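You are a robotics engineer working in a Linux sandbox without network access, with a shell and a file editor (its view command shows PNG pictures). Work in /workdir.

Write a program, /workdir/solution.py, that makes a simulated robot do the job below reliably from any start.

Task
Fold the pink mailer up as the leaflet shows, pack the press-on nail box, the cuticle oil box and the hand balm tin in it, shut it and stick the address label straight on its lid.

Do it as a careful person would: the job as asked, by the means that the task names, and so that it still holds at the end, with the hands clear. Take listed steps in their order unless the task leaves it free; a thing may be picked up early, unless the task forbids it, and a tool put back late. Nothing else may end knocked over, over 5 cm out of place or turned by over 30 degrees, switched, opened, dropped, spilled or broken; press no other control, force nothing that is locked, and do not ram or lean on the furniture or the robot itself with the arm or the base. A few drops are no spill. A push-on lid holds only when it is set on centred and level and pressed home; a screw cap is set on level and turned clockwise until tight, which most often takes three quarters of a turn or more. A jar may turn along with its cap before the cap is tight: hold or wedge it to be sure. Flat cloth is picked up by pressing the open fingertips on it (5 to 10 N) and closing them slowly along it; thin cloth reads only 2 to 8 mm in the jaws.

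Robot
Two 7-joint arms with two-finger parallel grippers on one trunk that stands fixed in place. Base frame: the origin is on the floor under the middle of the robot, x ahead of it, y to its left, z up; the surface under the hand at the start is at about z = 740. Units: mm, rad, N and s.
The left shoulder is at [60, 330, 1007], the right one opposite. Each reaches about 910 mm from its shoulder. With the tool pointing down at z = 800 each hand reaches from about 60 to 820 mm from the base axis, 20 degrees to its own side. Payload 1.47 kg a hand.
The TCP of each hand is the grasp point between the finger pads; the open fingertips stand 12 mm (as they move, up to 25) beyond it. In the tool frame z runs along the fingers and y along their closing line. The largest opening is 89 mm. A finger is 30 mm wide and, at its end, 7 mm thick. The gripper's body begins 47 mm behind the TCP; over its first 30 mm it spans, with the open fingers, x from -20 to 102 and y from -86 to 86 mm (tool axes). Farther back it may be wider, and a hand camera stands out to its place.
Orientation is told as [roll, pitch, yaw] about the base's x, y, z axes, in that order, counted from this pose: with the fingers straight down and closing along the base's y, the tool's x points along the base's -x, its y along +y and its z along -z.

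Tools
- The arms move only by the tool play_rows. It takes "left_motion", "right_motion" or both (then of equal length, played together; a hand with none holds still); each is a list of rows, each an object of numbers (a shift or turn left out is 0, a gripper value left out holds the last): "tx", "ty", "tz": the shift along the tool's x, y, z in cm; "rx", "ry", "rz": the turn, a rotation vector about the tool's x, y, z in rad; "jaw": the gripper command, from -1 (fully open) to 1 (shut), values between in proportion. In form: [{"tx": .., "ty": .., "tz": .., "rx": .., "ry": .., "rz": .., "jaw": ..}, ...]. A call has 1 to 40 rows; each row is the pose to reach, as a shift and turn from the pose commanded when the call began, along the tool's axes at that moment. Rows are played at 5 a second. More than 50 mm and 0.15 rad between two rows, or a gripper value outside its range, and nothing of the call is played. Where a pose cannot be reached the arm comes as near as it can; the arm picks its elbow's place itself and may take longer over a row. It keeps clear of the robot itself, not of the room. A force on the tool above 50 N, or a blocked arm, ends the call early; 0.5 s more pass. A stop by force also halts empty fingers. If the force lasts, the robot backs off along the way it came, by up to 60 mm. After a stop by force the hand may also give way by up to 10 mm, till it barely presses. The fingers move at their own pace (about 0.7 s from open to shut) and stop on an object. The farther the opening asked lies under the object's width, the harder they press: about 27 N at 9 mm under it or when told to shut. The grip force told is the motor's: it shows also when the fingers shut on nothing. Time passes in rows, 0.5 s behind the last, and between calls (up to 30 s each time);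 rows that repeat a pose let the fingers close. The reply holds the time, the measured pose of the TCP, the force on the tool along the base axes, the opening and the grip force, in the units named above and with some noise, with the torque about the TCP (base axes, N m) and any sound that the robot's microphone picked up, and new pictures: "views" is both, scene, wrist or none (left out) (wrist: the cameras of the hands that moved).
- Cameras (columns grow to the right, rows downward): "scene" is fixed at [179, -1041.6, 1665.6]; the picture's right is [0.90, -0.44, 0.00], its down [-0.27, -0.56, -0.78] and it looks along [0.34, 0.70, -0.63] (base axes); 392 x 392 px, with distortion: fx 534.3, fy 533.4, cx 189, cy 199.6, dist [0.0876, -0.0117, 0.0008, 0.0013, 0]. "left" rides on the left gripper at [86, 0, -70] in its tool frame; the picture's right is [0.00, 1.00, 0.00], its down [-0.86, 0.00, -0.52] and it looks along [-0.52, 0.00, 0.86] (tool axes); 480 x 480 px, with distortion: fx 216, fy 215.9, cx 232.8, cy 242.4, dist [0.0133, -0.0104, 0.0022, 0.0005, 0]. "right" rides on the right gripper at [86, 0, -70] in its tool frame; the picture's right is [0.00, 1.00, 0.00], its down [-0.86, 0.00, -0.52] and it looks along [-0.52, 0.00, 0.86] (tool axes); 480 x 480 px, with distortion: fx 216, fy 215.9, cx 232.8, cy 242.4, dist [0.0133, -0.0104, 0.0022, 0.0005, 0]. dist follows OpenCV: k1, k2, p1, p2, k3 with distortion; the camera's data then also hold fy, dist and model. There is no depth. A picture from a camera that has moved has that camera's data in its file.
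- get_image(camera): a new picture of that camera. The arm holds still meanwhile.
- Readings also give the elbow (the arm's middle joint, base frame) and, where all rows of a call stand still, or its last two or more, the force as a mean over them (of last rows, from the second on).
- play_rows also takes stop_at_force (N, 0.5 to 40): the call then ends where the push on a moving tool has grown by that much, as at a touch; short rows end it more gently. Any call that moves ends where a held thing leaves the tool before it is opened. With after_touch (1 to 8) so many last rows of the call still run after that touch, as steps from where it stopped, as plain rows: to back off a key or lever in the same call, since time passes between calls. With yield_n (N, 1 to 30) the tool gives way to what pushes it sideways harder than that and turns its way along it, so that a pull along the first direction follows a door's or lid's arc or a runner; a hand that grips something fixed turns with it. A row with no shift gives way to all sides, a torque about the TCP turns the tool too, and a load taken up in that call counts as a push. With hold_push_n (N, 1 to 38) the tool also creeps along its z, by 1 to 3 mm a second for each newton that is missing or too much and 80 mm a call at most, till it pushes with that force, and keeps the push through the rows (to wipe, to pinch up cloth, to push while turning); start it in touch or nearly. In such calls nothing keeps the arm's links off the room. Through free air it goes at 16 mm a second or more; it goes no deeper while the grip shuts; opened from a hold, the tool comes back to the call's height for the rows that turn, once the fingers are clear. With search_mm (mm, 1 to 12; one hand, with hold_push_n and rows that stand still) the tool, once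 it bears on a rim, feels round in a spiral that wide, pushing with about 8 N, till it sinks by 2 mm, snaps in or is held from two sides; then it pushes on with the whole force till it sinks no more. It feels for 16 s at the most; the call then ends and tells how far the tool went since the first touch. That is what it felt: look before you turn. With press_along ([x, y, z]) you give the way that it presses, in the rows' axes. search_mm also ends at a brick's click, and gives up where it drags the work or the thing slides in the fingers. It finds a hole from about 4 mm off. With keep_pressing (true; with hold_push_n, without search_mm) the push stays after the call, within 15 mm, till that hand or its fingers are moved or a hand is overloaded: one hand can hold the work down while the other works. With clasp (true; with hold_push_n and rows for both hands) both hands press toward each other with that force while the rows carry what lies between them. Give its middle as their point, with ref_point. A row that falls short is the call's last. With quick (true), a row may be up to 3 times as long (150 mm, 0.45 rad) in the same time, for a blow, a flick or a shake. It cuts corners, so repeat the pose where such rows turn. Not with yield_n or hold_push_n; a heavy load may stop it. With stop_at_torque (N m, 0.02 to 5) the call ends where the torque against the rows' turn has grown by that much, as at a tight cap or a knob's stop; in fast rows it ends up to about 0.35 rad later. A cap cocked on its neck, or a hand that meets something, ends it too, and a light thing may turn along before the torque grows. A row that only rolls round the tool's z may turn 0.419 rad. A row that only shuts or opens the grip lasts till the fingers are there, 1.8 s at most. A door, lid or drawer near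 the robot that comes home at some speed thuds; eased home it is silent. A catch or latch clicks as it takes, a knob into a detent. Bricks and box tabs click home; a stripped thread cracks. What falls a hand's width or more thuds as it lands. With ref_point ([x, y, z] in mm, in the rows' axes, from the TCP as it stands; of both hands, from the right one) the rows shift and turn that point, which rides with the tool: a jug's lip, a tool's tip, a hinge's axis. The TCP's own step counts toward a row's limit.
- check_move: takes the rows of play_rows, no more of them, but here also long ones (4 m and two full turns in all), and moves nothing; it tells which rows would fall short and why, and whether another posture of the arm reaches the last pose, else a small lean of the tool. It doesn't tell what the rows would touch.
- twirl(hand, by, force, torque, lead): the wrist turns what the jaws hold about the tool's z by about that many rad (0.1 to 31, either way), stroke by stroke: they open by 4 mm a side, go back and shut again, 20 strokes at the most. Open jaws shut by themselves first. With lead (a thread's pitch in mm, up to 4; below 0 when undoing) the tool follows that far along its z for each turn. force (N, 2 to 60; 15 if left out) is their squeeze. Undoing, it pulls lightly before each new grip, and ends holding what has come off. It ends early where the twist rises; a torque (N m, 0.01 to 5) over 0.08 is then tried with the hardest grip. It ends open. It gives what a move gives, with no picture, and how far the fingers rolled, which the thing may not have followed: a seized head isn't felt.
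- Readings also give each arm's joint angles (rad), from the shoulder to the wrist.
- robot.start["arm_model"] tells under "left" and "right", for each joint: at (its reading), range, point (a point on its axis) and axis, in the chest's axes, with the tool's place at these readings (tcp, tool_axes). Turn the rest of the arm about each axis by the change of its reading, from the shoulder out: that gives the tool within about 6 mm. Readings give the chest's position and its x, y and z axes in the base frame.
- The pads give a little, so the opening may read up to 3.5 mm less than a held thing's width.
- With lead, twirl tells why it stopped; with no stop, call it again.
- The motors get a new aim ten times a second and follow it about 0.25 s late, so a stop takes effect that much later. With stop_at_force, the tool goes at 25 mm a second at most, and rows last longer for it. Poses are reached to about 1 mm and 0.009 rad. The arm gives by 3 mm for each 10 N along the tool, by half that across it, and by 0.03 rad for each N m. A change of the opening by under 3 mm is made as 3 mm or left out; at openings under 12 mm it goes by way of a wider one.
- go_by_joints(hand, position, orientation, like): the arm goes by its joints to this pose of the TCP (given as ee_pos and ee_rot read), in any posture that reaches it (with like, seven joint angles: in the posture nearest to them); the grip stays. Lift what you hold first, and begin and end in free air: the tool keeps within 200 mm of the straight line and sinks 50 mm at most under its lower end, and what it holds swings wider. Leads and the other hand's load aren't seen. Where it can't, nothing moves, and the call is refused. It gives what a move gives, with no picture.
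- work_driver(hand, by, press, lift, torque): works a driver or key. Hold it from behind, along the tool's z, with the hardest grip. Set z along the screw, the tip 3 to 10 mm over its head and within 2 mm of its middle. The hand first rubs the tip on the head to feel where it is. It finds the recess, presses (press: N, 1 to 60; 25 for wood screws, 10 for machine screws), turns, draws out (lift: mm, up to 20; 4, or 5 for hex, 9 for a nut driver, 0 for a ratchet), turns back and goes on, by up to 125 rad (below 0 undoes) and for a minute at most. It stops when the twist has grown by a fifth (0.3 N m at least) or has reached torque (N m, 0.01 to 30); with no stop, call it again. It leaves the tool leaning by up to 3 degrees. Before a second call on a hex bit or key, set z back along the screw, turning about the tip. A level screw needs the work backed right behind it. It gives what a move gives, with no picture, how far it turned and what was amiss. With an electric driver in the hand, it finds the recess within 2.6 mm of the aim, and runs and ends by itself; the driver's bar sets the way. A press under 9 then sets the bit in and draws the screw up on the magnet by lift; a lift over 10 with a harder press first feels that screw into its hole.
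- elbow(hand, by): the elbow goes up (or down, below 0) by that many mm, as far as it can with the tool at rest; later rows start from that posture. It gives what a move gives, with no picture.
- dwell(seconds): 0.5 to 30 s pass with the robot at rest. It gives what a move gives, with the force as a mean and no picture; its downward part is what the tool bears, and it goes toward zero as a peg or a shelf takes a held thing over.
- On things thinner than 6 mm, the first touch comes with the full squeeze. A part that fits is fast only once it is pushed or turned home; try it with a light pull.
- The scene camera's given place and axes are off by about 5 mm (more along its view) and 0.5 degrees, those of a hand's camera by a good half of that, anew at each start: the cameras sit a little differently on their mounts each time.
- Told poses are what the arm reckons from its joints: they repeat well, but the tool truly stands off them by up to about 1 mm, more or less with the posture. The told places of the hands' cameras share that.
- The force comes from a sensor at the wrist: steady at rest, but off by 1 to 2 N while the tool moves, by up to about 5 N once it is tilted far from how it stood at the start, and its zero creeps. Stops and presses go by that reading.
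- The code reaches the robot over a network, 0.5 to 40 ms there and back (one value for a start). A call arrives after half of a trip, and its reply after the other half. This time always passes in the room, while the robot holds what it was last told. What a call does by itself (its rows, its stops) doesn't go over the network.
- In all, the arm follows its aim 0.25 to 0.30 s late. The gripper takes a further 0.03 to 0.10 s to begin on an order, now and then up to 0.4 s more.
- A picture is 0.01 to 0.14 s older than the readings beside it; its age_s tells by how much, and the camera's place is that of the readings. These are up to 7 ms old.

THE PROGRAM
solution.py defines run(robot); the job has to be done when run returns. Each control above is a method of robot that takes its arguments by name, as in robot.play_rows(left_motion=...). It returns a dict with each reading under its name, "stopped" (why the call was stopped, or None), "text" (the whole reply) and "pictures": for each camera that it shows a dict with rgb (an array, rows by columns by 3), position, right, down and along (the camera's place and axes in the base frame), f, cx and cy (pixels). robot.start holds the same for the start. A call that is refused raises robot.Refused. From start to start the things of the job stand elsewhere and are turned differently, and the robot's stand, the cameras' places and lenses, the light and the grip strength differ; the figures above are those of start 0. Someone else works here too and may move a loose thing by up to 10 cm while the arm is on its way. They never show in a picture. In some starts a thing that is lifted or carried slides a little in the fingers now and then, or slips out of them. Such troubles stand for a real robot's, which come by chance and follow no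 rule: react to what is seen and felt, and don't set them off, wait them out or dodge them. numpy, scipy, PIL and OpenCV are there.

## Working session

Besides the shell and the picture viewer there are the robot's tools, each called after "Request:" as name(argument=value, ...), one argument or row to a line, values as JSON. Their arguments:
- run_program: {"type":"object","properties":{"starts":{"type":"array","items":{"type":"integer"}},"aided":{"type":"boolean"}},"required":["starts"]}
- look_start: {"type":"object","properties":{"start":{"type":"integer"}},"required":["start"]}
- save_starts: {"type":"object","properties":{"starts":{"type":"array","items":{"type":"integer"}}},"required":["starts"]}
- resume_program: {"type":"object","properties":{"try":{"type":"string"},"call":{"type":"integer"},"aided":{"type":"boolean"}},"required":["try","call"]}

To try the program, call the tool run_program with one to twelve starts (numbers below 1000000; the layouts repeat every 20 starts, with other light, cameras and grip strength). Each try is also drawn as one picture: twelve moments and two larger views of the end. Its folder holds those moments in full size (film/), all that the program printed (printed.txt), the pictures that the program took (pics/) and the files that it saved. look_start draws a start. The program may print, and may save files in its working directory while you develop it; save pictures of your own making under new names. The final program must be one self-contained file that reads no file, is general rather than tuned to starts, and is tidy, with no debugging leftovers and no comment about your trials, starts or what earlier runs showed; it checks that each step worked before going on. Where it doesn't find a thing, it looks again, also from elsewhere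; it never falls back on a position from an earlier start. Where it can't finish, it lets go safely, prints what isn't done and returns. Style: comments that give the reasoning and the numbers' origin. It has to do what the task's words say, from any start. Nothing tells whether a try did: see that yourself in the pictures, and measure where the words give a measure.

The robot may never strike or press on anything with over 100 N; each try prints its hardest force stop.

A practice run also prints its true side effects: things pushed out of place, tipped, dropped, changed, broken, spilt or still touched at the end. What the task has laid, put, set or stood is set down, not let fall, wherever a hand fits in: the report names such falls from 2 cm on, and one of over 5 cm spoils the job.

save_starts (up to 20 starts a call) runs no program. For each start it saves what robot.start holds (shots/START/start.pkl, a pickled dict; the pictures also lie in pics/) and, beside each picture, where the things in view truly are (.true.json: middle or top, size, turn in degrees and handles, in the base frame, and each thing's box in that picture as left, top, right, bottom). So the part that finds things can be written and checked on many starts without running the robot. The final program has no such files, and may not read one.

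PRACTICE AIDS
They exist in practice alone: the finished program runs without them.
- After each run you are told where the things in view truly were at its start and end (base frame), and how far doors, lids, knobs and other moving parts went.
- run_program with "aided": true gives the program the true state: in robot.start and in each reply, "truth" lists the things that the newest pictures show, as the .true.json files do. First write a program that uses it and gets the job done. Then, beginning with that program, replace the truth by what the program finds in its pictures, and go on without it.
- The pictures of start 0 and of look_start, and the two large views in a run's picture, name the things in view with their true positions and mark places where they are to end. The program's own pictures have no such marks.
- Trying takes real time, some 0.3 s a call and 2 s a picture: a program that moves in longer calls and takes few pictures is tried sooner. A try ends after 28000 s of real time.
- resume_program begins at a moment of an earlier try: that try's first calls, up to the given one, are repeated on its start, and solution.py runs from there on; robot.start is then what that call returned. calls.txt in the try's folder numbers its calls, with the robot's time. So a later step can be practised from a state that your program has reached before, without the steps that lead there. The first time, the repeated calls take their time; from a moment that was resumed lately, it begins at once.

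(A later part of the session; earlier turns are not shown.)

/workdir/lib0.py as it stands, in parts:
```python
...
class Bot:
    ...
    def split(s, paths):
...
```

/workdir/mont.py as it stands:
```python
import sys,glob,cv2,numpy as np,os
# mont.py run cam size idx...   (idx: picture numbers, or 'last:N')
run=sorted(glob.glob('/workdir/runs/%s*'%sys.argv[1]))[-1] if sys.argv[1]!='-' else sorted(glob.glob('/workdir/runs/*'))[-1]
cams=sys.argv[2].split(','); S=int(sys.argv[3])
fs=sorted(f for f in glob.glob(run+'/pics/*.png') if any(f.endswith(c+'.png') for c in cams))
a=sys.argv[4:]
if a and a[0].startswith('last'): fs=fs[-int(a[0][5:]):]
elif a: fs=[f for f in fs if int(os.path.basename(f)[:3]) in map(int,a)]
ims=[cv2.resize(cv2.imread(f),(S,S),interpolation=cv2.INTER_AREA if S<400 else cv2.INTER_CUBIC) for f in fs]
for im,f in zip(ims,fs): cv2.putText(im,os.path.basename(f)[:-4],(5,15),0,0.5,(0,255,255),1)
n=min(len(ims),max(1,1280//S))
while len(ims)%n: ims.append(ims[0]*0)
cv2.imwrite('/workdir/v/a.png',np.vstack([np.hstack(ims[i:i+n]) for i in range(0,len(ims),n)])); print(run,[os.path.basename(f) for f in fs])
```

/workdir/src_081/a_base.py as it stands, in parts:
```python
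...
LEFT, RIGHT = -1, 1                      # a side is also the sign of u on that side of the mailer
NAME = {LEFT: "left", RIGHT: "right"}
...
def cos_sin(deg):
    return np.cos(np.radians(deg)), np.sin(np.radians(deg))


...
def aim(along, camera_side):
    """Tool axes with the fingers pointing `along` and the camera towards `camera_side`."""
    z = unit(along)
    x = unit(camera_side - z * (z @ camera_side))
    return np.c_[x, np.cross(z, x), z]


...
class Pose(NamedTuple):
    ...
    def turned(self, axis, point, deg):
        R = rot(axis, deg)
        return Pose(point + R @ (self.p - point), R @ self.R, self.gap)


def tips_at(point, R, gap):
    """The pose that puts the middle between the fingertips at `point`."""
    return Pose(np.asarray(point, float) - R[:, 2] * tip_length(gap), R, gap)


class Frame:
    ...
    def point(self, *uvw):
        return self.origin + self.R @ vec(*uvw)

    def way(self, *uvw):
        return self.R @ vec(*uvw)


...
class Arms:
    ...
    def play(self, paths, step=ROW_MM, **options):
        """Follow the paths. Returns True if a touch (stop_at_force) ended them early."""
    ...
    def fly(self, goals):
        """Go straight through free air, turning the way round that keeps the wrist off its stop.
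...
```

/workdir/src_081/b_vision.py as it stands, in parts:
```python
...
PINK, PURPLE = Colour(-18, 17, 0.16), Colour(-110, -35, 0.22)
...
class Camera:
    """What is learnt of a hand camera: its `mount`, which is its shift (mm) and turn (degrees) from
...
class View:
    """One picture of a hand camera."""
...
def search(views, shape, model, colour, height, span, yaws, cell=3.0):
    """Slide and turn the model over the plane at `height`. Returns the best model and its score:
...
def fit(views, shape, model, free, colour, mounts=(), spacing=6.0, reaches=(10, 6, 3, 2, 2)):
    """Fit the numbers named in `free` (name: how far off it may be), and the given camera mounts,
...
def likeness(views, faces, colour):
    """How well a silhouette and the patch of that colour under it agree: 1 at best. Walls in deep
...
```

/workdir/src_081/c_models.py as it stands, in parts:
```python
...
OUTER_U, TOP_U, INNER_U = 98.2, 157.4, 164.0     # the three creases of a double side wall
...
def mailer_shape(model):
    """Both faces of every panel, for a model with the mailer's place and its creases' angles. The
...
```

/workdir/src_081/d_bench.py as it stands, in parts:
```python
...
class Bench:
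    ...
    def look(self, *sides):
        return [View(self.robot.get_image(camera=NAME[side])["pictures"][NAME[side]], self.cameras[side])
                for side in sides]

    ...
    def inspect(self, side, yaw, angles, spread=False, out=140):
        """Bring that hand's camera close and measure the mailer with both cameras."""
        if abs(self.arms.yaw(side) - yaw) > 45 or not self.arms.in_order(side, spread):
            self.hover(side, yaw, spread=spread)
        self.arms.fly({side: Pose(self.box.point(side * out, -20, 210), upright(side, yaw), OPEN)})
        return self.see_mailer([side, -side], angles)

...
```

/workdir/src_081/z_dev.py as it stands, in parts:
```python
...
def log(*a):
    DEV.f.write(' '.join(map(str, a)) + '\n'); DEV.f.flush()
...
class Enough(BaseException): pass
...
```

```bash
cd /workdir; cat > sq2.py <<'E'
import sys,glob,re
for d in sorted(sum([glob.glob('/workdir/runs/%s_start*'%a) for a in sys.argv[1:]],[])):
    try: L=open(d+'/log.txt').read().split('\n')
    except: continue
    st={}; rec=[]; cur=None; c=None; fit=None
    for l in L:
        if l.startswith('FIT pink'): fit=l
        if l.startswith('#') and 'picture' not in l: cur={'h':l,'fit':fit,'st':dict(st),'c':c}; rec.append(cur)
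        elif l.startswith('      T ') and cur:
            for k,v in re.findall(r'([A-Z]+)=(-?[\d.]+)',l): st[k]=float(v)
            m=re.search(r'\((-?\d+) (-?\d+) (-?\d+)',l)
            if m: c=[int(x) for x in m.groups()]
            cur['st']=dict(st); cur['c']=c
        elif l.startswith('      l') and cur:
            for h,p,F,w,f in re.findall(r'([lr]) \[([^]]*)\] F\[([^]]*)\] w([\d.]+)/(-?\d+)',l): cur[h]=([float(x) for x in p.split()],[int(x) for x in F.split()],float(w),int(f))
    for i,r in enumerate(rec):
        if 'square_walls' in r['h'] and 'hold_push_n=38' in r['h']:
            p=rec[i-1]; err=re.search(r'ERR \[([^]]*)\]',p['fit'] or '')
            nxt=next((q['fit'] for q in rec[i:] if 'lean_lid' in q['h']),'') or ''
            b=re.search(r'back=([\d.]+) lid=(-?[\d.]+)',nxt)
            print(d[-12:].replace('start',''),'grip',r['r'][3],'v %.0f u %.0f w %.0f'%(p['r'][0][0]-p['c'][0],p['c'][1]-p['r'][0][1],p['r'][0][2]-740),'x',p['c'][:2],'err',err and err.group(1),'BW',p['st'].get('BW'),r['st'].get('BW'),rec[i+1]['st'].get('BW'),'end',rec[min(i+4,len(rec)-1)]['st'].get('BW'),'L',rec[min(i+7,len(rec)-1)]['st'].get('L'),'fit',b and b.groups())
E
python3 sq2.py 07? 08? 091 | cut -c1-170 | tail -64
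```

```text
/073_52 grip 25 v 4 u 95 w 52 x [417, -91] err -1.3  0.   0.2 BW 67.0 90.0 89.0 end 90.0 L 4.0 fit ('89.5', '3.4')
/073_54 grip 23 v 3 u 95 w 53 x [452, -81] err -0.3 -0.2  0.6 BW 68.0 89.0 89.0 end 89.0 L 4.0 fit ('89.3', '2.9')
/073_55 grip 25 v 4 u 96 w 54 x [451, -24] err -0.9 -2.2  0.1 BW 68.0 92.0 92.0 end 92.0 L 5.0 fit ('90.9', '1.0')
/073_57 grip 25 v 6 u 95 w 52 x [448, -81] err  0.6 -1.4 -0.  BW 68.0 91.0 91.0 end 91.0 L 4.0 fit ('89.4', '1.4')
/073_58 grip 25 v 4 u 97 w 54 x [436, -50] err -0.1 -0.8  0.7 BW 68.0 92.0 91.0 end 92.0 L 4.0 fit ('90.1', '1.2')
/074_61 grip 25 v 4 u 95 w 53 x [496, -132] err -0.4 -0.2  0.8 BW 67.0 91.0 91.0 end 91.0 L 2.0 fit ('90.8', '1.5')
/074_62 grip 25 v 6 u 95 w 53 x [452, -79] err -0.5 -1.4  0.4 BW 67.0 90.0 90.0 end 90.0 L 2.0 fit ('89.4', '1.2')
/074_63 grip 25 v 4 u 97 w 53 x [447, -25] err -0.4 -1.6  0.  BW 67.0 91.0 90.0 end 91.0 L 2.0 fit ('90.1', '2.5')
/074_64 grip 26 v 5 u 97 w 52 x [448, -79] err  0.8 -2.5 -0.6 BW 68.0 90.0 90.0 end 90.0 L 3.0 fit ('90.4', '1.4')
/074_65 grip 26 v 6 u 98 w 53 x [446, -39] err  2. -4. -0. BW 66.0 87.0 87.0 end 87.0 L 7.0 fit ('87.4', '5.6')
/074_66 grip 25 v 4 u 96 w 53 x [446, -51] err -0.1 -0.7 -0.1 BW 68.0 91.0 90.0 end 90.0 L 2.0 fit ('89.3', '2.7')
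/074_68 grip 24 v 4 u 96 w 52 x [451, -104] err -1.6 -1.2 -0.1 BW 68.0 90.0 90.0 end 90.0 L 3.0 fit ('90.4', '2.1')
/074_70 grip 25 v 7 u 96 w 53 x [496, -105] err  1.9 -1.2  0.2 BW 68.0 91.0 91.0 end 91.0 L 5.0 fit ('89.5', '0.3')
/074_73 grip 25 v 6 u 96 w 53 x [446, 39] err  1.6 -0.6  0.1 BW 68.0 91.0 90.0 end 90.0 L 4.0 fit ('89.7', '1.6')
/074_76 grip 25 v 3 u 96 w 53 x [397, -25] err -0.4 -1.4 -0.  BW 68.0 92.0 91.0 end 92.0 L 2.0 fit ('90.9', '1.5')
/074_79 grip 25 v 5 u 96 w 53 x [451, -140] err  0.1 -1.  -0.2 BW 68.0 90.0 90.0 end 90.0 L 4.0 fit ('89.4', '3.4')
/074_81 grip 24 v 6 u 96 w 52 x [496, -126] err  1.2 -1.6 -0.2 BW 68.0 90.0 90.0 end 90.0 L 4.0 fit ('89.3', '1.1')
/075_61 grip 25 v 4 u 96 w 52 x [496, -131] err -0.3  0.4  0.8 BW 67.3 90.3 90.0 end 89.7 L 4.9 fit ('84.8', '-1.3')
/076_61 grip 26 v 4 u 95 w 53 x [497, -131] err -0.4 -0.   0.  BW 67.0 89.4 89.3 end 89.5 L 4.1 fit ('90.3', '2.4')
/076_61 grip 26 v 4 u 94 w 53 x [497, -111] err 0.  2.6 0.  BW 65.4 86.5 86.8 end 87.5 L -2.0 fit ('86.7', '-1.1')
/076_61 grip 26 v 4 u 94 w 52 x [498, -110] err -1.1  1.5  0.2 BW 66.3 87.9 88.0 end 89.1 L -4.3 fit ('88.9', '-4.6')
/077_40 grip 18 v 3 u 95 w 54 x [452, -80] err -0.1 -1.4 -0.1 BW 66.8 89.5 89.2 end 88.4 L -7.5 fit ('84.1', '-0.4')
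/077_47 grip 25 v 4 u 95 w 55 x [422, -65] err -0.9 -0.3  0.2 BW 68.2 91.8 91.4 end 90.7 L -13.4 fit ('86.3', '-5.5')
/077_47 grip 25 v 4 u 95 w 55 x [416, -68] err -0.6  0.2 -0.2 BW 68.0 89.1 89.0 end 68.6 L -13.4 fit ('86.3', '-5.5')
/077_47 grip 25 v 4 u 96 w 54 x [422, -66] err -0.8  0.4  0.5 BW 68.0 91.9 91.2 end 90.5 L -11.9 fit ('86.3', '-5.5')
/077_58 grip 26 v 4 u 96 w 55 x [437, -49] err  0.  -1.5  0.9 BW 68.5 92.1 91.4 end 91.1 L -12.4 fit ('85.0', '-2.4')
/077_61 grip 25 v 4 u 95 w 55 x [496, -137] err -1.2 -0.4  0.8 BW 67.7 92.1 91.6 end 91.2 L -12.2 fit ('84.5', '-0.7')
/077_63 grip 25 v 4 u 96 w 55 x [446, -25] err  0.2 -1.2 -0.1 BW 68.1 92.1 91.6 end 91.1 L -12.3 fit ('85.0', '-2.7')
/077_65 grip 25 v 6 u 98 w 56 x [445, -40] err  2.6 -2.9 -0.3 BW 67.2 88.8 88.4 end 87.6 L -5.0 fit ('85.0', '-0.4')
/077_68 grip 24 v 3 u 96 w 54 x [451, -104] err -1.2 -0.8  0.  BW 67.4 91.9 91.4 end 91.0 L -11.9 fit ('84.0', '-0.3')
/077_76 grip 25 v 3 u 96 w 54 x [403, -24] err -0.8 -1.6 -0.1 BW 68.4 92.1 91.4 end 91.2 L -11.6 fit ('85.4', '-2.3')
078_100 grip 25 v 6 u 97 w 56 x [451, -79] err  1.4 -1.9  0.1 BW 66.8 91.5 91.3 end 90.3 L -15.5 fit ('87.6', '-11.7')
078_101 grip 25 v 4 u 96 w 55 x [495, -129] err -0.2 -2.3 -0.2 BW 67.2 89.6 91.8 end 91.1 L -12.6 fit ('89.6', '-11.0')
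078_104 grip 25 v 5 u 95 w 55 x [446, -95] err -1.3 -0.4 -0.  BW 67.5 91.2 91.1 end 89.7 L -12.2 fit ('87.9', '-10.9')
/078_83 grip 23 v 3 u 95 w 51 x [451, -20] err -0.3 -0.2 -0.2 BW 35.4 35.5 35.5 end 35.5 L 27.9 fit ('87.6', '-10.5')
/078_85 grip 26 v 4 u 97 w 55 x [447, -39] err  0.7 -2.2 -0.  BW 67.6 92.3 91.8 end 90.9 L -14.7 fit ('88.6', '-11.4')
/078_87 grip 25 v 5 u 96 w 55 x [416, -63] err  0.8 -2.3 -0.  BW 68.0 90.8 91.8 end 91.1 L -13.7 fit ('89.3', '-12.0')
/078_88 grip 26 v 4 u 96 w 56 x [452, -100] err -1.4 -0.9 -0.  BW 67.6 92.1 91.7 end 90.3 L -12.3 fit ('88.5', '-10.8')
/078_90 grip 25 v 3 u 96 w 54 x [497, -104] err -0.9 -0.4  0.2 BW 67.2 90.0 89.8 end 88.8 L -10.1 fit ('87.9', '-10.2')
/078_92 grip 24 v 5 u 96 w 56 x [418, -95] err -0.2 -2.   0.1 BW 68.0 91.2 90.5 end 90.4 L 3.7 fit ('87.5', '-11.3')
/078_92 grip 24 v 6 u 96 w 55 x [450, -79] err  0.1 -0.8  0.6 BW 68.3 91.7 91.6 end 90.4 L -15.5 fit ('87.5', '-11.3')
/078_96 grip 26 v 5 u 96 w 55 x [401, -25] err -0.5 -2.1  0.1 BW 68.7 92.3 91.7 end 90.6 L -14.5 fit ('88.3', '-11.9')
/078_98 grip 25 v 7 u 95 w 55 x [446, -45] err  0.9 -1.1 -0.  BW 67.5 91.5 91.2 end 90.2 L -15.5 fit ('88.2', '-11.8')
/078_99 grip 25 v 8 u 94 w 55 x [450, -142] err 0.4 0.4 0.1 BW 68.2 91.1 91.7 end 91.0 L -19.1 fit ('86.9', '-11.9')
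079_106 grip 21 v 5 u 94 w 55 x [451, -50] err  0.  -0.9  0.2 BW 67.7 89.8 89.1 end 87.8 L -11.2 fit ('86.5', '-10.5')
079_109 grip 19 v 3 u 96 w 55 x [446, -100] err -1.2 -0.5 -0.1 BW 67.4 86.8 86.5 end 85.3 L -3.5 fit ('86.7', '-7.5')
079_111 grip 20 v 4 u 95 w 55 x [447, -95] err  0.2 -0.6  0.1 BW 67.9 88.8 88.4 end 87.3 L -8.2 fit ('86.0', '-9.3')
079_113 grip 25 v 5 u 95 w 55 x [446, 39] err -0.7 -0.8  0.1 BW 68.6 92.3 91.5 end 90.2 L -15.8 fit ('87.9', '-11.7')
079_114 grip 25 v 3 u 96 w 55 x [452, -79] err -1.3 -1.1 -0.2 BW 67.5 89.1 88.7 end 87.2 L -8.2 fit ('87.4', '-9.3')
079_115 grip 25 v 5 u 96 w 55 x [451, -24] err -0.4 -0.2  0.1 BW 67.4 91.1 91.2 end 90.1 L -13.6 fit ('87.7', '-10.7')
079_117 grip 18 v 5 u 95 w 55 x [450, -80] err -0.  -0.7  0.2 BW 67.4 84.7 84.4 end 83.2 L 6.6 fit ('87.2', '-7.4')
079_122 grip 25 v 3 u 95 w 55 x [452, -80] err -1.9  0.   0.2 BW 67.4 87.8 92.1 end 91.4 L -12.7 fit ('89.5', '-10.2')
/079_83 grip 23 v 5 u 95 w 54 x [451, -20] err  0.2  0.  -0.1 BW 67.5 86.1 86.2 end 85.2 L -3.8 fit ('86.6', '-7.5')
/079_87 grip 25 v 6 u 96 w 55 x [417, -65] err  1.2 -2.1  0.1 BW 68.2 92.0 91.9 end 91.1 L -16.0 fit ('88.6', '-12.2')
/079_90 grip 25 v 3 u 95 w 55 x [496, -105] err -1.9 -0.2 -0.2 BW 67.0 90.1 90.0 end 89.1 L -10.3 fit ('88.2', '-10.3')
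/079_92 grip 24 v 6 u 95 w 55 x [417, -95] err  0.9 -1.   0.  BW 67.9 91.6 91.9 end 91.0 L -16.4 fit ('88.1', '-11.9')
082_142 grip 23 v 4 u 95 w 55 x [452, -80] err -1.  -0.2  0.2 BW 67.4 91.2 91.6 end 90.6 L -13.1 fit ('89.0', '-11.2')
082_144 grip 25 v 5 u 96 w 55 x [445, -80] err  0.1 -1.7 -0.3 BW 67.7 89.6 91.8 end 91.0 L -13.3 fit ('89.2', '-11.5')
091_167 grip 19 v 4 u 95 w 55 x [421, -64] err -0.6 -0.7 -0.1 BW 67.7 84.0 84.0 end 83.0 L 4.9 fit ('85.6', '-8.4')
091_170 grip 21 v 3 u 95 w 55 x [495, -106] err -1.3  0.3 -0.2 BW 67.8 75.4 75.6 end 75.0 L 6.8 fit ('85.1', '-10.1')
091_170 grip 21 v 4 u 94 w 55 x [494, -100] err -1.7  0.6 -0.2 BW 68.0 75.9 76.0 end 75.4 L 5.9 fit ('84.2', '-10.4')
091_170 grip 20 v 3 u 94 w 55 x [495, -102] err -1.5  0.7  0.1 BW 69.0 69.0 87.0 end 86.1 L -6.1 fit ('87.3', '-9.0')
091_175 grip 25 v 5 u 96 w 55 x [450, -24] err  0.8 -1.7  0.  BW 67.5 91.9 91.7 end 90.8 L -15.5 fit ('88.5', '-12.1')
091_176 grip 24 v 4 u 95 w 54 x [397, -24] err  0.4 -0.3 -0.1 BW 67.8 91.5 91.6 end 90.5 L -13.5 fit ('88.9', '-11.6')
```

```bash
cd /workdir; cat src/b_vision.py src/c_models.py
```

```text
# ---------------------------------------------------------------- seeing
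# Everything is found the same way. A model is a dict of numbers that a `shape` turns into flat
# faces, with their corners counter-clockwise as seen from outside. It is laid over the hand cameras'
# pictures: first coarsely by its colour, then to a fraction of a pixel by its outline on the table.

class Colour(NamedTuple):
    """A range of hue in degrees with the least saturation; no hue at all stands for white."""
    low: Optional[float] = None
    high: Optional[float] = None
    saturation: float = 0.0


# Each range lies round the thing's own hue and is as wide as the neighbouring colours allow.
WOOD_RGB, WOOD_IN_ANY_LIGHT = vec(1.325, 1, 0.72), Colour(14, 42, 0.25)
WOOD, WHITE = Colour(18, 37, 0.3), Colour()
PINK, PURPLE = Colour(-18, 17, 0.16), Colour(-110, -35, 0.22)
YELLOW, TEAL = Colour(36, 60, 0.52), Colour(135, 200, 0.2)


class Camera:
    """What is learnt of a hand camera: its `mount`, which is its shift (mm) and turn (degrees) from
    the told place in its own axes, and the `gains` for red, green and blue that undo its colour cast."""

    def __init__(self):
        self.mount, self.gains = np.zeros(6), np.ones(3)

    def balance(self, views):
        """Set the gains so that the table, which fills most of these views, has its true colour."""
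        wood = np.vstack([view.rgb[view.mask(WOOD_IN_ANY_LIGHT)] for view in views])
        if len(wood):
            self.gains = self.gains * WOOD_RGB / np.median(wood / wood[:, 1:2], 0)


class View:
    """One picture of a hand camera."""

    def __init__(self, picture, camera):
        self.picture, self.mount = picture, camera.mount
        self.position = np.asarray(picture["position"], float)
        self.axes = np.array([picture["right"], picture["down"], picture["along"]], float)
        rgb = np.minimum(picture["rgb"] * camera.gains, 255 * camera.gains.min())      # glare stays white
        self.rgb = cv2.GaussianBlur(rgb.astype(np.float32), (0, 0), 0.7)
        self.rgb[int(picture["cy"] + 0.69 * picture["f"]):] = 1     # the gripper's own white body
        r, g, b = self.rgb.transpose(2, 0, 1)
        self.chroma = r - (g + b) / 2 + 0.866j * (g - b)
        self.hue = np.degrees(np.angle(self.chroma))
        self.value = self.rgb.max(2)
        self.saturation = 1 - self.rgb.min(2) / np.maximum(self.value, 1)

    def mask(self, colour):
        if colour.low is None:
            return (self.saturation < 0.24) & (self.value > 0.62 * np.percentile(self.value, 99.5))
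        return (((self.hue - colour.low) % 360 < colour.high - colour.low)
                & (self.saturation > colour.saturation) & (self.value > 50))

    def votes(self, colour):
        """1 on the colour, -1 on the table, 0 on whatever may hide either."""
        return np.where(self.mask(colour), 1.0, -1.0 * self.mask(WOOD))

    def contrast(self, colour, region):
        """A picture that is low on the thing and high beside it. For a coloured thing it is the
        part of each pixel's colour across the thing's own hue: zero on the thing, on its grey cut
        edges and under glare, whatever the light."""
        if colour.low is None:
            return -self.rgb[..., 2]
        own, wood = np.angle(self.chroma[region].sum()), np.radians((WOOD.low + WOOD.high) / 2)
        return (self.chroma * np.exp(-1j * own)).imag * np.sign(np.sin(wood - own))

    def project(self, points):
        q = (points - self.position) @ self.axes.T
        q = q @ cv2.Rodrigues(np.radians(self.mount[3:]))[0].T + self.mount[:3]
        x, y = (q[:, :2] / np.maximum(q[:, 2:], 15)).T
        k1, k2, p1, p2, k3 = self.picture["dist"]
        r2 = np.minimum(x * x + y * y, 2.5)              # the lens formula holds only in the picture
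        radial = 1 + r2 * (k1 + r2 * (k2 + r2 * k3))
        xc, yc = np.clip(x, -1.3, 1.3), np.clip(y, -1.3, 1.3)
        xd = x * radial + 2 * p1 * xc * yc + p2 * (r2 + 2 * xc * xc)
        yd = y * radial + 2 * p2 * xc * yc + p1 * (r2 + 2 * yc * yc)
        f = self.picture["f"]
        return np.c_[f * xd + self.picture["cx"], self.picture.get("fy", f) * yd + self.picture["cy"]]

    def on_plane(self, image, centre, height, half, cell):
        """`image` as it lies on a level plane: rows along x, columns along y, 0 where unseen."""
        steps = np.arange(-half, half + 1) * cell
        x, y = np.meshgrid(centre[0] + steps, centre[1] + steps, indexing="ij")
        points = np.c_[x.ravel(), y.ravel(), np.full(x.size, height)]
        return sample(image, self.project(points).reshape(*x.shape, 2))

    def sees(self, face):
        return np.cross(face, np.roll(face, -1, 0)).sum(0) @ (self.position - face[0]) > 0

    def silhouette(self, faces):
        mask = np.zeros(self.value.shape, np.uint8)
        for face in filter(self.sees, faces):
            cv2.fillPoly(mask, [np.round(self.project(face) * 16).astype(np.int32)], 1, shift=4)
        return mask


def sample(image, pixels):
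    pixels = pixels.astype(np.float32)
    return cv2.remap(image.astype(np.float32), pixels[..., 0], pixels[..., 1], cv2.INTER_LINEAR)


def search(views, shape, model, colour, height, span, yaws, cell=3.0):
    """Slide and turn the model over the plane at `height`. Returns the best model and its score:
    1 if the colour fills its silhouette and there is none around it."""
    centre, best = (model["x"], model["y"]), (-1.0, model)
    corners = np.vstack(shape(model))
    own = int((np.hypot(*(corners[:, :2] - centre).T).max() + 25) / cell)
    half = own + int(span / cell)
    votes = np.array([view.on_plane(view.votes(colour), centre, height, half, cell) for view in views])
    seen = votes.sum(0) / np.maximum(np.abs(votes).sum(0), len(views) ** 0.5)
    eye = views[0].position
    for yaw in yaws:
        inside = np.zeros((2 * own + 1, 2 * own + 1), np.uint8)
        for face in shape({**model, "yaw": yaw}):
            flat = eye + (face - eye) * ((height - eye[2]) / np.minimum(face[:, 2:] - eye[2], -20))
            cv2.fillPoly(inside, [np.round((flat[:, :2] - centre) / cell + own)[:, ::-1].astype(np.int32)], 1)
        ring = cv2.dilate(inside, np.ones((9, 9), np.uint8)) - inside
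        weights = (inside / inside.sum() - ring / ring.sum()).astype(np.float32) / 2
        _, score, _, (j, i) = cv2.minMaxLoc(cv2.matchTemplate(seen, weights, cv2.TM_CCORR))
        if score > best[0]:
            best = score, {**model, "yaw": yaw, "x": centre[0] + (i + own - half) * cell,
                           "y": centre[1] + (j + own - half) * cell}
    return best[1], best[0]


def edge_points(faces, spacing):
    """Points along all edges, as a matrix that makes them from the corners, and one for the edges."""
    rows, first = [], 0
    for face in faces:
        for i, length in enumerate(np.linalg.norm(np.roll(face, -1, 0) - face, axis=1)):
            n = int(length / spacing + 0.7)
            rows += [(first + i, first + (i + 1) % len(face), (k + 0.5) / n) for k in range(n)]
        first += len(face)
    a, b, t = np.array(rows).T
    start, end = np.eye(first)[a.astype(int)], np.eye(first)[b.astype(int)]
    return start + (end - start) * t[:, None], end - start


def find_outline(view, faces, mix, edges, colour, reach):
    """Look up to `reach` pixels to both sides of the model's outline for the true one. Returns which
    edge points have a match, the outward normals and the matches in the picture."""
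    corners = np.vstack(faces)
    points = mix @ corners
    pixels = view.project(points)
    along = view.project(points + 0.01 * edges @ corners) - pixels
    normals = along[:, ::-1] * (1, -1) / np.maximum(np.linalg.norm(along, axis=1), 1e-9)[:, None]
    silhouette, own = view.silhouette(faces), view.mask(colour)
    cover = sample(silhouette, pixels[:, None] + vec(-1.8, 1.8)[:, None] * normals[:, None])
    normals *= np.where(cover[:, :1] > cover[:, 1:], 1, -1)
    in_sight = mix @ np.repeat([view.sees(face) for face in faces], [len(face) for face in faces]) > 0.5
    in_sight &= (pixels.min(1) > reach + 5) & (pixels.max(1) < len(own) - reach - 5)
    chosen = np.flatnonzero(in_sight & (np.abs(cover[:, 0] - cover[:, 1]) > 0.8))
    if not len(chosen) or not (own & (silhouette > 0)).any():
        return chosen[:0], normals[:0], pixels[:0]
    steps = np.arange(-reach - 6, reach + 6.1, 0.5)
    lines = pixels[chosen, None] + steps[:, None] * normals[chosen, None]
    level = sample(view.contrast(colour, own & (silhouette > 0)), lines)
    inner = sample(own, lines) > 0.5
    outer = sample(~own if colour.low is None else view.mask(WOOD) & ~own, lines) > 0.5

    def beside(a, by):
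        return a[:, 12 + by:len(steps) - 12 + by]

    # An edge has the thing within 6 pixels on one side and the table on the other. The fingers and
    # the other hand are neither, so what they hide drops out.
    rise = (beside(level, 2) - beside(level, -2)) * (beside(outer, 5) & beside(outer, 8)
                                                     & (beside(inner, -5) | beside(inner, -11)))
    peak = rise.argmax(1)
    near = np.take_along_axis(np.gradient(level, axis=1), peak[:, None] + np.arange(8, 17), 1)
    near = np.maximum(near - 0.25 * near.max(1, keepdims=True), 0) + 1e-9
    offset = steps[peak + 12] + near @ np.arange(-4, 5) / near.sum(1) / 2
    found = rise.max(1) > 3
    chosen = chosen[found]
    return chosen, normals[chosen], pixels[chosen] + offset[found, None] * normals[chosen]


def fit(views, shape, model, free, colour, mounts=(), spacing=6.0, reaches=(10, 6, 3, 2, 2)):
    """Fit the numbers named in `free` (name: how far off it may be), and the given camera mounts,
    to the outline. Returns the model and the length of outline, in mm a view, that agrees with it."""
    names = list(free)
    # A hand camera sits a few mm, most along its view, and 0.3 degrees off its told place.
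    spread = np.r_[list(free.values()), [2, 2, 4, 0.3, 0.3, 0.3] * len(mounts)]
    prior = np.r_[[model[name] for name in names], np.zeros(6 * len(mounts))]
    x = np.concatenate([prior[:len(names)], *mounts])

    def applied(x):
        for mount, values in zip(mounts, x[len(names):].reshape(-1, 6)):
            mount[:] = values
        return {**model, **dict(zip(names, x))}

    def misses(x):
        corners = np.vstack(shape(applied(x)))
        return np.concatenate([((view.project(mix[chosen] @ corners) - pixels) * normals).sum(1)
                               for view, (chosen, normals, pixels) in zip(views, matches)])

    mix, edges = edge_points(shape(model), spacing)
    for reach in reaches:
        faces = shape(applied(x))
        matches = [find_outline(view, faces, mix, edges, colour, reach) for view in views]
        miss = misses(x)
        slopes = np.array([(misses(x + 0.01 * row) - miss) / 0.01 for row in np.eye(len(x))]).T
        step = np.zeros(len(x))
        for scale in np.linspace(reach, 0.2 * reach + 0.2, 6):
            # Neighbouring points share their errors, so each counts as if 2 pixels uncertain.
            weights = 0.25 / (1 + ((miss + slopes @ step) / scale) ** 2)
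            step = -np.linalg.solve(slopes.T * weights @ slopes + np.diag(spread ** -2.0),
                                    slopes.T @ (weights * miss) + (x - prior) / spread ** 2)
        x = x + step
    agreeing = (np.abs(misses(x)) < 1.0).sum()
    return applied(x), agreeing * spacing / len(views)


def likeness(views, faces, colour):
    """How well a silhouette and the patch of that colour under it agree: 1 at best. Walls in deep
    shade take on the table's colour, so only wood in the light counts against it. White may run on
    into glare or the robot's own arm, so it counts only near by."""
    both = either = 0
    for view in views:
        silhouette, own, wood = view.silhouette(faces) > 0, view.mask(colour), view.mask(WOOD)
        _, patches = cv2.connectedComponents(own.astype(np.uint8))
        own = np.isin(patches, patches[silhouette & own])
        if colour is WHITE:
            own &= cv2.dilate(silhouette.astype(np.uint8), np.ones((11, 11), np.uint8)) > 0
        lit = wood & (view.value > 0.75 * np.median(np.append(view.value[wood], 0)))
        both, either = both + (own & silhouette).sum(), either + (own | silhouette & lit).sum()
    return both / max(either, 1)


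# ---------------------------------------------------------------- the things
# The mailer's frame: origin on the table under the middle of its floor, u to the right, v towards
# the lid, w up. Sizes are those of the flat blank; creases turn about the middle of the card.

CARD = 2.6                                       # thickness
MID = CARD / 2
WALL_V, BACK_V, LID_V = 59.0, 118.0, 232.0       # creases: front and back wall, lid, tuck flap
EAR_U, WING_U = 94.8, 87.5                       # creases of the ears and of the lid's wings
OUTER_U, TOP_U, INNER_U = 98.2, 157.4, 164.0     # the three creases of a double side wall
FRONT, BACK = -1, 1                              # the sign of v at that end

# Outlines (u, v) of the shaped panels on the right half of the blank; INNER has the locking tab.
EAR = [(EAR_U, 61.2), (147, 61.2), (150, 64), (150, 100.3), (124.5, 113.9), (EAR_U, 116.3)]
WING = [(WING_U, 120), (100, 124), (114, 134), (126.3, 149), (137, 168), (137, 208.7), (WING_U, 226)]
FLAP = [(82.6, LID_V), (82.6, 268), (77, 278.5), (66, 285.5)]
INNER = [(INNER_U, 56.2), (221.3, 53.7), (221.3, 41), (224, 39), (224, 21), (221.3, 19)]
FLAT = {"front": 0.0, "back": 0.0, "lid": 0.0, "flap": 0.0,
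        **{(part, side): 0.0 for part in ("front ear", "back ear", "outer", "top", "inner", "wing")
           for side in NAME}}
# The three creases of a rolled side wall that holds, and of one that has let go.
LOCKED, SPRUNG = (90.0, 87.0, 93.0), (48.0, 45.0, 58.0)


def side_wall(side, angles):
    return {(part, side): deg for part, deg in zip(("outer", "top", "inner"), angles)}


def ears(side, deg):
    return {("front ear", side): deg, ("back ear", side): deg}


def frame_of(model):
    return Frame((model["x"], model["y"], model["z"]), model["yaw"])


def mailer_shape(model):
    """Both faces of every panel, for a model with the mailer's place and its creases' angles. The
    cut edges are left out: they show the brown flutes and pass for the table."""
    faces = []

    def panel(parent, axis, through, deg, outline):
        R, point = rot(axis, deg), vec(*through, MID)
        placed = parent[0] @ R, parent[0] @ (point - R @ point) + parent[1]
        turn = int(np.sign(cv2.contourArea(np.float32(outline), oriented=True)))
        for w, corners in ((0, outline[::-turn]), (CARD, outline[::turn])):
            faces.append(np.c_[corners, np.full(len(corners), w)] @ placed[0].T + placed[1])
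        return placed

    def strip(u0, u1, v0, v1):
        return np.array([(u0, v0), (u1, v0), (u1, v1), (u0, v1)], float)

    frame = frame_of(model)
    floor = panel((frame.R, frame.origin), Z, (0, 0), 0, strip(-OUTER_U, OUTER_U, -WALL_V, WALL_V))
    front = panel(floor, -X, (0, -WALL_V), model["front"], strip(-EAR_U, EAR_U, -BACK_V, -WALL_V))
    back = panel(floor, X, (0, WALL_V), model["back"], strip(-EAR_U, EAR_U, WALL_V, BACK_V))
    lid = panel(back, X, (0, BACK_V), model["lid"], strip(-WING_U, WING_U, BACK_V, LID_V))
    panel(lid, X, (0, LID_V), model["flap"], np.r_[FLAP, FLAP[::-1] * vec(-1, 1)])
    for s in NAME:
        up, mirror = -s * Y, vec(s, 1)
        outer = panel(floor, up, (s * OUTER_U, 0), model["outer", s], strip(OUTER_U, TOP_U, -60.3, 60.3) * mirror)
        top = panel(outer, up, (s * TOP_U, 0), model["top", s], strip(TOP_U, INNER_U, -56.2, 56.2) * mirror)
        panel(top, up, (s * INNER_U, 0), model["inner", s], np.r_[INNER, INNER[::-1] * vec(1, -1)] * mirror)
        panel(front, up, (s * EAR_U, 0), model["front ear", s], EAR * vec(s, -1))
        panel(back, up, (s * EAR_U, 0), model["back ear", s], EAR * mirror)
        panel(lid, up, (s * WING_U, 0), model["wing", s], WING * mirror)
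    return faces


class Block(NamedTuple):
    """A thing that is an upright prism of one colour; its long side is its u axis."""
    name: str
    colour: Colour
    length: float
    width: float
    height: float
    round: bool = False

    def outline(self):
        if self.round:
            return np.c_[cos_sin(np.arange(0, 360, 18))] * self.width / 2
        return vec((1, 1), (-1, 1), (-1, -1), (1, -1)) * (self.length / 2, self.width / 2)

    def shape(self, model):
        frame = frame_of(model)
        foot = self.outline() @ frame.R[:, :2].T + frame.origin
        top = foot + Z * self.height
        sides = [vec(foot[i - 1], foot[i], top[i], top[i - 1]) for i in range(len(foot))]
        return [top] + (sides if self.height else [])

    def border(self, model):
        """Points all round its top."""
        top = self.shape(model)[0]
        return edge_points([top], 5)[0] @ top


NAILS = Block("press-on nail box", PURPLE, 85, 52, 17)
OIL = Block("cuticle oil box", YELLOW, 80, 26, 20)
TIN = Block("hand balm tin", TEAL, 50, 50, 18, round=True)
GOODS = NAILS, OIL, TIN
LABEL = Block("address label", WHITE, 96, 64, 0)
FEEDER = Block("label feeder", None, 120, 118, 75)
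FEEDER_BEHIND = 51.0                             # from the label's middle to the feeder's
```

```bash
cd /workdir; cat t_afresh.py | head -50; cat mk.py; ls runs/091_start170/pics | head -70 | tr '\n' ' '; ls runs/091_start170
```

```text
import sys,glob,re,json,pickle
src=''.join(open(f).read() for f in sorted(glob.glob('/workdir/src/[a-y]_*.py'))); exec(src)
def load(d):
    log=open(d+'/log.txt').read(); calls=[(int(m),c) for m,c in re.findall(r'#(\d+) picture (\w+)',log)]
    fs=sorted(glob.glob(d+'/pics/*.png'))[-len(calls):]; return log,dict((c[0],f) for c,f in zip(calls,fs))
def view(f,mount):
    cam=json.load(open(f[:-4]+'.json')); cam['rgb']=cv2.imread(f)[...,::-1]; return View(cam,mount)
for s in (61,63,68,76):
    d='/workdir/runs/074_start%d'%s; log,pics=load(d); fits=pickle.load(open(d+'/fits.pkl','rb'))
    st=pickle.loads(pickle.load(open(d+'/states.pkl','rb'))[5])[2]
    i=log.index('TROUBLE the left wall did not'); calls=[int(m) for m in re.findall(r'#(\d+) picture',log[i:])][2:4]
    m=[f for f in fits if f[0]<calls[0]][-1][2]
    for dx,dy,dyaw in ((0,0,0),(40,50,-15)):
        b=Bench.__new__(Bench); b.mounts=st['mounts']
        b.mailer={**m,**side_wall(LEFT,LOCKED),'x':m['x']+dx,'y':m['y']+dy,'yaw':m['yaw']+dyaw}
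        b.look=lambda *sides:[view(pics[calls[s==RIGHT]],b.mounts[s]) for s in sides]
        try: b.see_afresh(); r='ok'
        except Trouble as e: r='FAIL'
        print(s,r,' '.join('%s=%.0f'%(k,b.mailer[k]) for k in ('x','y','yaw','front','back','lid')),b.locked(LEFT),'was %.0f %.0f'%(m['x'],m['y']),'like %.2f'%likeness(b.look(LEFT,RIGHT),mailer_shape(b.mailer),PINK))
    if s==68:
        m={**[f for f in fits if f[0]==187][0][2],("outer",LEFT):48.,("top",LEFT):45.,("inner",LEFT):58.}
        vs=[view(pics[186],b.mounts[RIGHT]),view(pics[187],b.mounts[LEFT])]
        m,ag=fit(vs,mailer_shape,m,dict(x=5,y=5,yaw=3,back=5,lid=4,front=4),PINK); print(ag,[likeness([v],mailer_shape(m),PINK) for v in vs],m['back'],m['lid'])
import sys,glob,pickle
# mk.py [final] | [last=N] [try step]
a=sys.argv[1:]
parts=sorted(glob.glob('/workdir/src/[a-y]_*.py')); s=''.join(open(f).read() for f in parts)
if a[:1]!=['final']:
    d=open('/workdir/src/z_dev.py').read()
    for x in [x for x in a if x.startswith('last=')]: d=d.replace('LAST = None','LAST = '+x[5:]); a.remove(x)
    if 'exp' in a: a.remove('exp'); d=d.replace('_run = run\n',open('/workdir/exp.py').read()+'_run = run\n')
    if a:
        run=sorted(glob.glob('/workdir/runs/%s*'%a[0]))[-1]; st=pickle.load(open(run+'/states.pkl','rb'))[int(a[1])]
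        d=d.replace('#RESUME','RESUME = %r'%st); print(run,'call',pickle.loads(st)[1])
    s+=d
open('/workdir/solution.py','w').write(s); compile(s,'s','exec')
000_left.json 000_left.png 000_right.json 000_right.png 000_scene.json 000_scene.png 003_left.json 003_left.png 004_right.json 004_right.png 007_left.json 007_left.png 008_right.json 008_right.png 010_left.json 010_left.png 011_right.json 011_right.png 015_left.json 015_left.png 016_right.json 016_right.png 018_left.json 018_left.png 019_right.json 019_right.png 022_left.json 022_left.png 023_right.json 023_right.png 028_left.json 028_left.png 029_right.json 029_right.png 047_left.json 047_left.png 048_right.json 048_right.png 054_right.json 054_right.png 055_left.json 055_left.png 074_right.json 074_right.png 075_left.json 075_left.png 077_right.json 077_right.png 078_left.json 078_left.png 089_left.json 089_left.png 090_right.json 090_right.png 098_left.json 098_left.png 099_right.json 099_right.png 104_left.json 104_left.png 105_right.json 105_right.png 116_right.json 116_right.png 117_left.json 117_left.png 124_right.json 124_right.png 125_left.json 125_left.png calls.txt
film
film.png
fits.pkl
log.txt
pics
printed.txt
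solution.py
states.pkl
```

```bash
cd /workdir; cat > tlib.py <<'E'
import sys,glob,re,json,pickle
exec(''.join(open(f).read() for f in sorted(glob.glob('/workdir/src/[a-y]_*.py'))))
def load(d):
    log=open(d+'/log.txt').read(); calls=[(int(m),c) for m,c in re.findall(r'#(\d+) picture (\w+)',log)]
    fs=sorted(glob.glob(d+'/pics/*.png'))[-len(calls):]; return log,dict((c[0],f) for c,f in zip(calls,fs))
def cams_of(d,step):
    st=pickle.loads(pickle.load(open(d+'/states.pkl','rb'))[step])[2]; out={}
    for s in NAME:
        out[s]=Camera(); out[s].__dict__.update(st['cameras'][s])
    return out,st
def view(f,cams):
    cam=json.load(open(f[:-4]+'.json')); cam['rgb']=cv2.imread(f)[...,::-1]; return View(cam,cams[LEFT if 'left' in f[-9:] else RIGHT])
def truth_at(log,call):
    st={}
    for l in log.split('\n'):
        m=re.match(r'#(\d+) ',l)
        if m and int(m.group(1))>call: break
        if l.startswith('      T '):
            for k,v in re.findall(r'([A-Z]+)=(-?[\d.]+)',l): st[k]=float(v)
    return st
E
cat > t_back.py <<'E'
exec(open('/workdir/tlib.py').read())
from multiprocessing import Pool
def one(d):
    try: log,pics=load(d); cams,st=cams_of(d,5)
    except Exception as e: return []
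    fits=pickle.load(open(d+'/fits.pkl','rb')); out=[]
    for m in re.finditer(r'#(\d+) square_walls:\d+/inspect/fly[^\n]* l\d',log):
        c=int(m.group(1)); 
        if c+1 not in pics: continue
        vs=[view(pics[c+1],cams),view(pics[c+2],cams)]; t=truth_at(log,c+2)
        base=[f for f in fits if f[0]==c+2][0][2]
        # lid truth from the fit line
        fl=re.search(r'FIT[^\n]*',log[m.end():]).group(0); L=re.search(r' L=(-?[\d.]+)',fl); L=float(L.group(1)) if L else 0
        res=[]
        for b0,l0,sb,sl in ((89,-10,5,4),(83,-3,10,10)):
            mm,ag=fit(vs,mailer_shape,{**base,'back':b0,'lid':l0},dict(x=5,y=5,yaw=3,back=sb,lid=sl),PINK); res.append('%5.1f %5.1f a%3.0f'%(mm['back'],mm['lid'],ag))
        best=max(({**base,'back':b,'lid':a-b} for b in range(65,96,5) for a in (74,78,82,86,90)),key=lambda q:likeness(vs,mailer_shape(q),PINK))
        mm,ag=fit(vs,mailer_shape,best,dict(x=5,y=5,yaw=3,back=10,lid=10),PINK); res.append('(%d %d) %5.1f %5.1f a%3.0f'%(best['back'],best['lid'],mm['back'],mm['lid'],ag))
        out.append('%s true %5.1f %5.1f | %s'%(d[-12:].replace('start',''),t['BW'],L,' | '.join(res)))
    return out
ds=sorted(sum([glob.glob('/workdir/runs/%s_start*'%a) for a in sys.argv[1:]],[]))
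with Pool(4) as p:
    for o in p.map(one,ds):
        for l in o: print(l)
E
nproc; python3 t_back.py 079 091 082; python3 mont.py 091_start170 left,right 480 124 125 >/dev/null
```

```text
2
```

View /workdir/v/a.png

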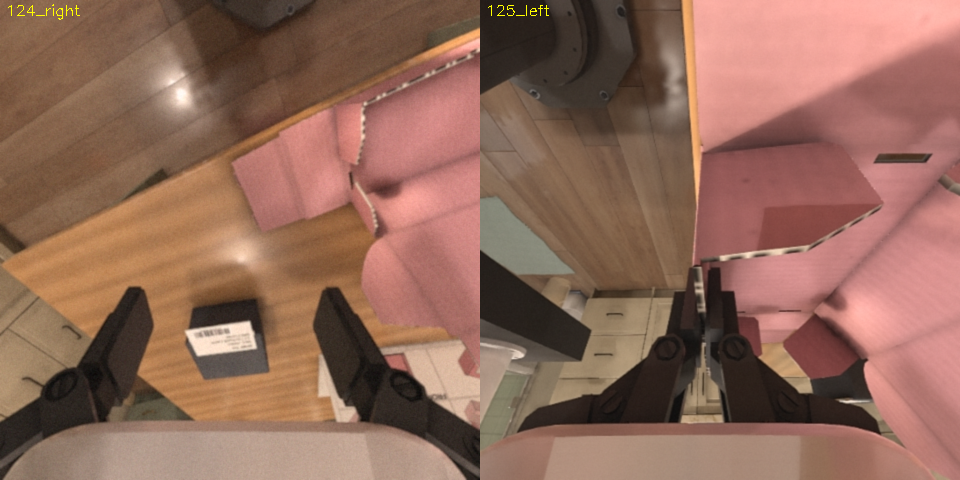

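```bash
cd /workdir; grep -n "square_walls" runs/091_start170/log.txt | sed -n 12,18p | cut -c1-160; sed -i "s|square_walls:\\\\d+/inspect/fly\[^\\\\n\]\* l\\\\d|square_walls:\\\\d+/inspect:\\\\d+/fly[^\\\\n]* l\\\\d|" t_back.py; grep -n finditer t_back.py; python3 t_back.py 079 091 082
```

```text
315:#116 carry_out:1727/roll_left_side:1189/square_walls:1115/let_go:933/grip:223 t=210.9  l4  
318:#117 carry_out:1727/roll_left_side:1189/square_walls:1115/let_go:934 t=212.0  l2  
321:#118 carry_out:1727/roll_left_side:1189/square_walls:1118/inspect:777/hover:771/fly:246 t=213.7  l6  
324:#119 carry_out:1727/roll_left_side:1189/square_walls:1118/inspect:777/hover:772/turn:274 t=218.7 go_by_joints  hand=left position=[464.5750437608812, 184.42
327:#120 carry_out:1727/roll_left_side:1189/square_walls:1118/inspect:778/fly:246 t=220.0  l4  
415:#153 carry_out:1727/roll_left_side:1189/square_walls:1082/take_wall:900/inspect:778/fly:246 t=285.8  l4  
421:#156 carry_out:1727/roll_left_side:1189/square_walls:1082/take_wall:904/fly:246 t=288.1  l4  
7:    for m in re.finditer(r'#(\d+) square_walls:\d+/inspect:\d+/fly[^\n]* l\d',log):
```

```bash
cd /workdir; sed -i "s|#(\\\\d+) square_walls|#(\\\\d+) \\\\S*square_walls|" t_back.py; grep -n finditer t_back.py; python3 t_back.py 079 091 082
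```

```text
7:    for m in re.finditer(r'#(\d+) \S*square_walls:\d+/inspect:\d+/fly[^\n]* l\d',log):
082_142 true  90.4 -13.1 |  89.0 -11.2 a504 |  88.8 -10.8 a492 | (90 -12)  90.0 -13.1 a501
082_144 true  90.8 -13.4 |  89.3 -11.5 a528 |  88.9 -11.0 a504 | (90 -12)  90.3 -14.0 a516
091_167 true  83.0   0.0 |  85.6  -8.4 a501 |  81.4  -0.6 a540 | (80 2)  81.0   0.2 a531
091_170 true  75.0   6.8 |  85.1 -10.1 a456 |  76.3   4.7 a492 | (75 7)  75.2   6.3 a495
091_170 true  75.3   5.9 |  84.3 -10.4 a261 |  76.8   2.3 a333 | (75 7)  75.5   4.4 a333
091_170 true  86.1  -6.1 |  87.1  -9.1 a288 |  84.5  -4.5 a300 | (85 -3)  84.8  -4.8 a297
091_175 true  90.7 -15.5 |  88.5 -12.1 a501 |  88.6 -12.3 a510 | (90 -16)  90.3 -16.1 a504
091_176 true  90.4 -13.5 |  88.8 -11.6 a579 |  88.6 -11.2 a579 | (90 -16)  90.1 -14.5 a573
```

```bash
cd /workdir; cp -r src src_091; cat sub_helpers.py; cp sub_helpers.py /tmp/sub.py; cat > exp.py <<'E'
def roll_side(bench, side):
    arms = bench.arms
    bench.inspect(side, 25, {"back": 3, "lid": 4, "front": 3}, spread=True)
    box, held = bench.box, arms.at[-side]
    def at(u, w, lean, gap):
        c, s = cos_sin(lean)
        return box(tips_at((side * u, -15, w), aim((-side * s, 0, -c), -Y), gap))
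    arms.fly({side: at(262, 90, 45, 0)})
    for tilt in (5.5, 0, 5.5, 8, 11, 0):
        tipped = held.turned(box.way(0, -side, 0), box.point(-side * OUTER_U, 0, 0), tilt)
        arms.play({side: [at(262, 60, 45, 0), at(245, 9.5, 45, 0)], -side: [tipped, tipped]})
        bench.look(side)
        log('TRUTH', [(k, v.get('centre'), v.get('tilt')) for k, v in DEV.truth.items() if 'now' not in v])
    raise Enough()
E
python3 mk.py exp 091_start167 6
```

```text
def sub(f,a,b,n=1):
    f='/workdir/src/'+f if '/' not in f else f
    s=open(f).read(); assert s.count(a)>=1,(f,a); assert n==0 or s.count(a)==n,(f,a,s.count(a)); open(f,'w').write(s.replace(a,b))
def cut(f,a,b,new):
    """replace from the start of a up to (not including) b"""
    f='/workdir/src/'+f; s=open(f).read(); i=s.index(a); j=s.index(b,i+1) if b else len(s); open(f,'w').write(s[:i]+new+s[j:])
/workdir/runs/091_start167 call 139
```

Request:
resume_program(
  try="091_start167",
  call=139,
  aided=true,
)

```text
start 167: the program ran to its end; ended at 273 s after 17 calls; force stops 0; side effects: nail mailer left side is still touched; nail mailer left inner is still touched; picture: runs/092_start167/film.png
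truly, at the start (base frame, mm): pink mailer middle [506.0, 24.0, 741.0], turned -70.0 degrees; press-on nail box middle [443.0, 340.0, 748.0], turned -18.0 degrees; pink mailer inside top [510.0, 26.0, 743.0], turned -70.0 degrees; cuticle oil box middle [549.0, 312.0, 750.0], turned 112.0 degrees; hand balm tin middle [639.0, 301.0, 749.0], turned -82.0 degrees; address label middle [531.0, -294.0, 815.0], turned -85.0 degrees; pink mailer right front ear middle [466.0, -120.0, 741.0], turned to -0.0 degrees (shut 90.0, open 0.0); pink mailer front wall middle [423.0, -7.0, 741.0], turned to 0.0 degrees (shut 90.0, open 0.0); pink mailer right outer wall middle [551.0, -96.0, 741.0], turned to -0.0 degrees (shut 90.0, open 0.0); pink mailer right wall top middle [562.0, -127.0, 741.0], turned to 0.0 degrees (shut 90.0, open 0.0); pink mailer right inner wall middle [573.0, -157.0, 741.0], turned to 0.0 degrees (shut 90.0, open 0.0); pink mailer left inner wall middle [439.0, 205.0, 741.0], turned to 0.0 degrees (shut 90.0, open 0.0); pink mailer right back ear middle [630.0, -59.0, 741.0], turned to 0.0 degrees (shut 90.0, open 0.0); pink mailer left wall top middle [450.0, 175.0, 741.0], turned to 0.0 degrees (shut 90.0, open 0.0); pink mailer back wall middle [589.0, 55.0, 741.0], turned to -0.0 degrees (shut 90.0, open 0.0); pink mailer left front ear middle [382.0, 107.0, 741.0], turned to -0.0 degrees (shut 90.0, open 0.0)
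truly, at the end (base frame, mm): pink mailer middle [421.0, 41.0, 742.0], turned -90.0 degrees; press-on nail box middle [443.0, 340.0, 748.0], turned -18.0 degrees; pink mailer inside top [425.0, 41.0, 743.0], turned -90.0 degrees; cuticle oil box middle [549.0, 312.0, 750.0], turned 112.0 degrees; hand balm tin middle [639.0, 301.0, 749.0], turned -82.0 degrees; address label middle [531.0, -294.0, 815.0], turned -85.0 degrees; pink mailer left wall top middle [421.0, 136.0, 801.0], turned to 80.1 degrees (shut 90.0, open 0.0); pink mailer left inner wall middle [421.0, 133.0, 773.0], turned to 100.3 degrees (shut 90.0, open 0.0); pink mailer left outer wall middle [421.0, 139.0, 771.0], turned to 90.0 degrees (shut 90.0, open 0.0); pink mailer left front ear middle [387.0, 136.0, 771.0], turned to 89.6 degrees (shut 90.0, open 0.0); pink mailer left back ear middle [455.0, 136.0, 771.0], turned to 89.6 degrees (shut 90.0, open 0.0); pink mailer right inner wall middle [422.0, -152.0, 742.0], turned to 0.0 degrees (shut 90.0, open 0.0); pink mailer right wall top middle [422.0, -120.0, 742.0], turned to 0.0 degrees (shut 90.0, open 0.0); pink mailer left lid wing middle [486.0, 150.0, 859.0], turned to 0.2 degrees (shut 90.0, open 0.0); pink mailer front wall middle [361.0, 41.0, 771.0], turned to 87.7 degrees (shut 90.0, open 0.0); pink mailer back wall middle [481.0, 41.0, 771.0], turned to 87.4 degrees (shut 90.0, open 0.0)
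truly, parts that move: pink mailer right front ear turns from 90 (shut) to 0 (open) degrees: -0 at the start, -0 to 91.1 on the way, 84.3 at the end; pink mailer front wall turns from 90 (shut) to 0 (open) degrees: 0 at the start, -21.9 to 91 on the way, 87.7 at the end; pink mailer right outer wall turns from 90 (shut) to 0 (open) degrees: -0 at the start, -0 to 0.5 on the way, 0.1 at the end; pink mailer right wall top turns from 90 (shut) to 0 (open) degrees: 0 at the start, 0 to 0 on the way, 0 at the end; pink mailer right inner wall turns from 90 (shut) to 0 (open) degrees: 0 at the start, 0 to 0 on the way, 0 at the end; pink mailer left inner wall turns from 90 (shut) to 0 (open) degrees: 0 at the start, 0 to 106.4 on the way, 100.3 at the end; pink mailer right back ear turns from 90 (shut) to 0 (open) degrees: 0 at the start, 0 to 91 on the way, 82.9 at the end; pink mailer left wall top turns from 90 (shut) to 0 (open) degrees: 0 at the start, 0 to 87.1 on the way, 80.1 at the end
ENOUGH
```

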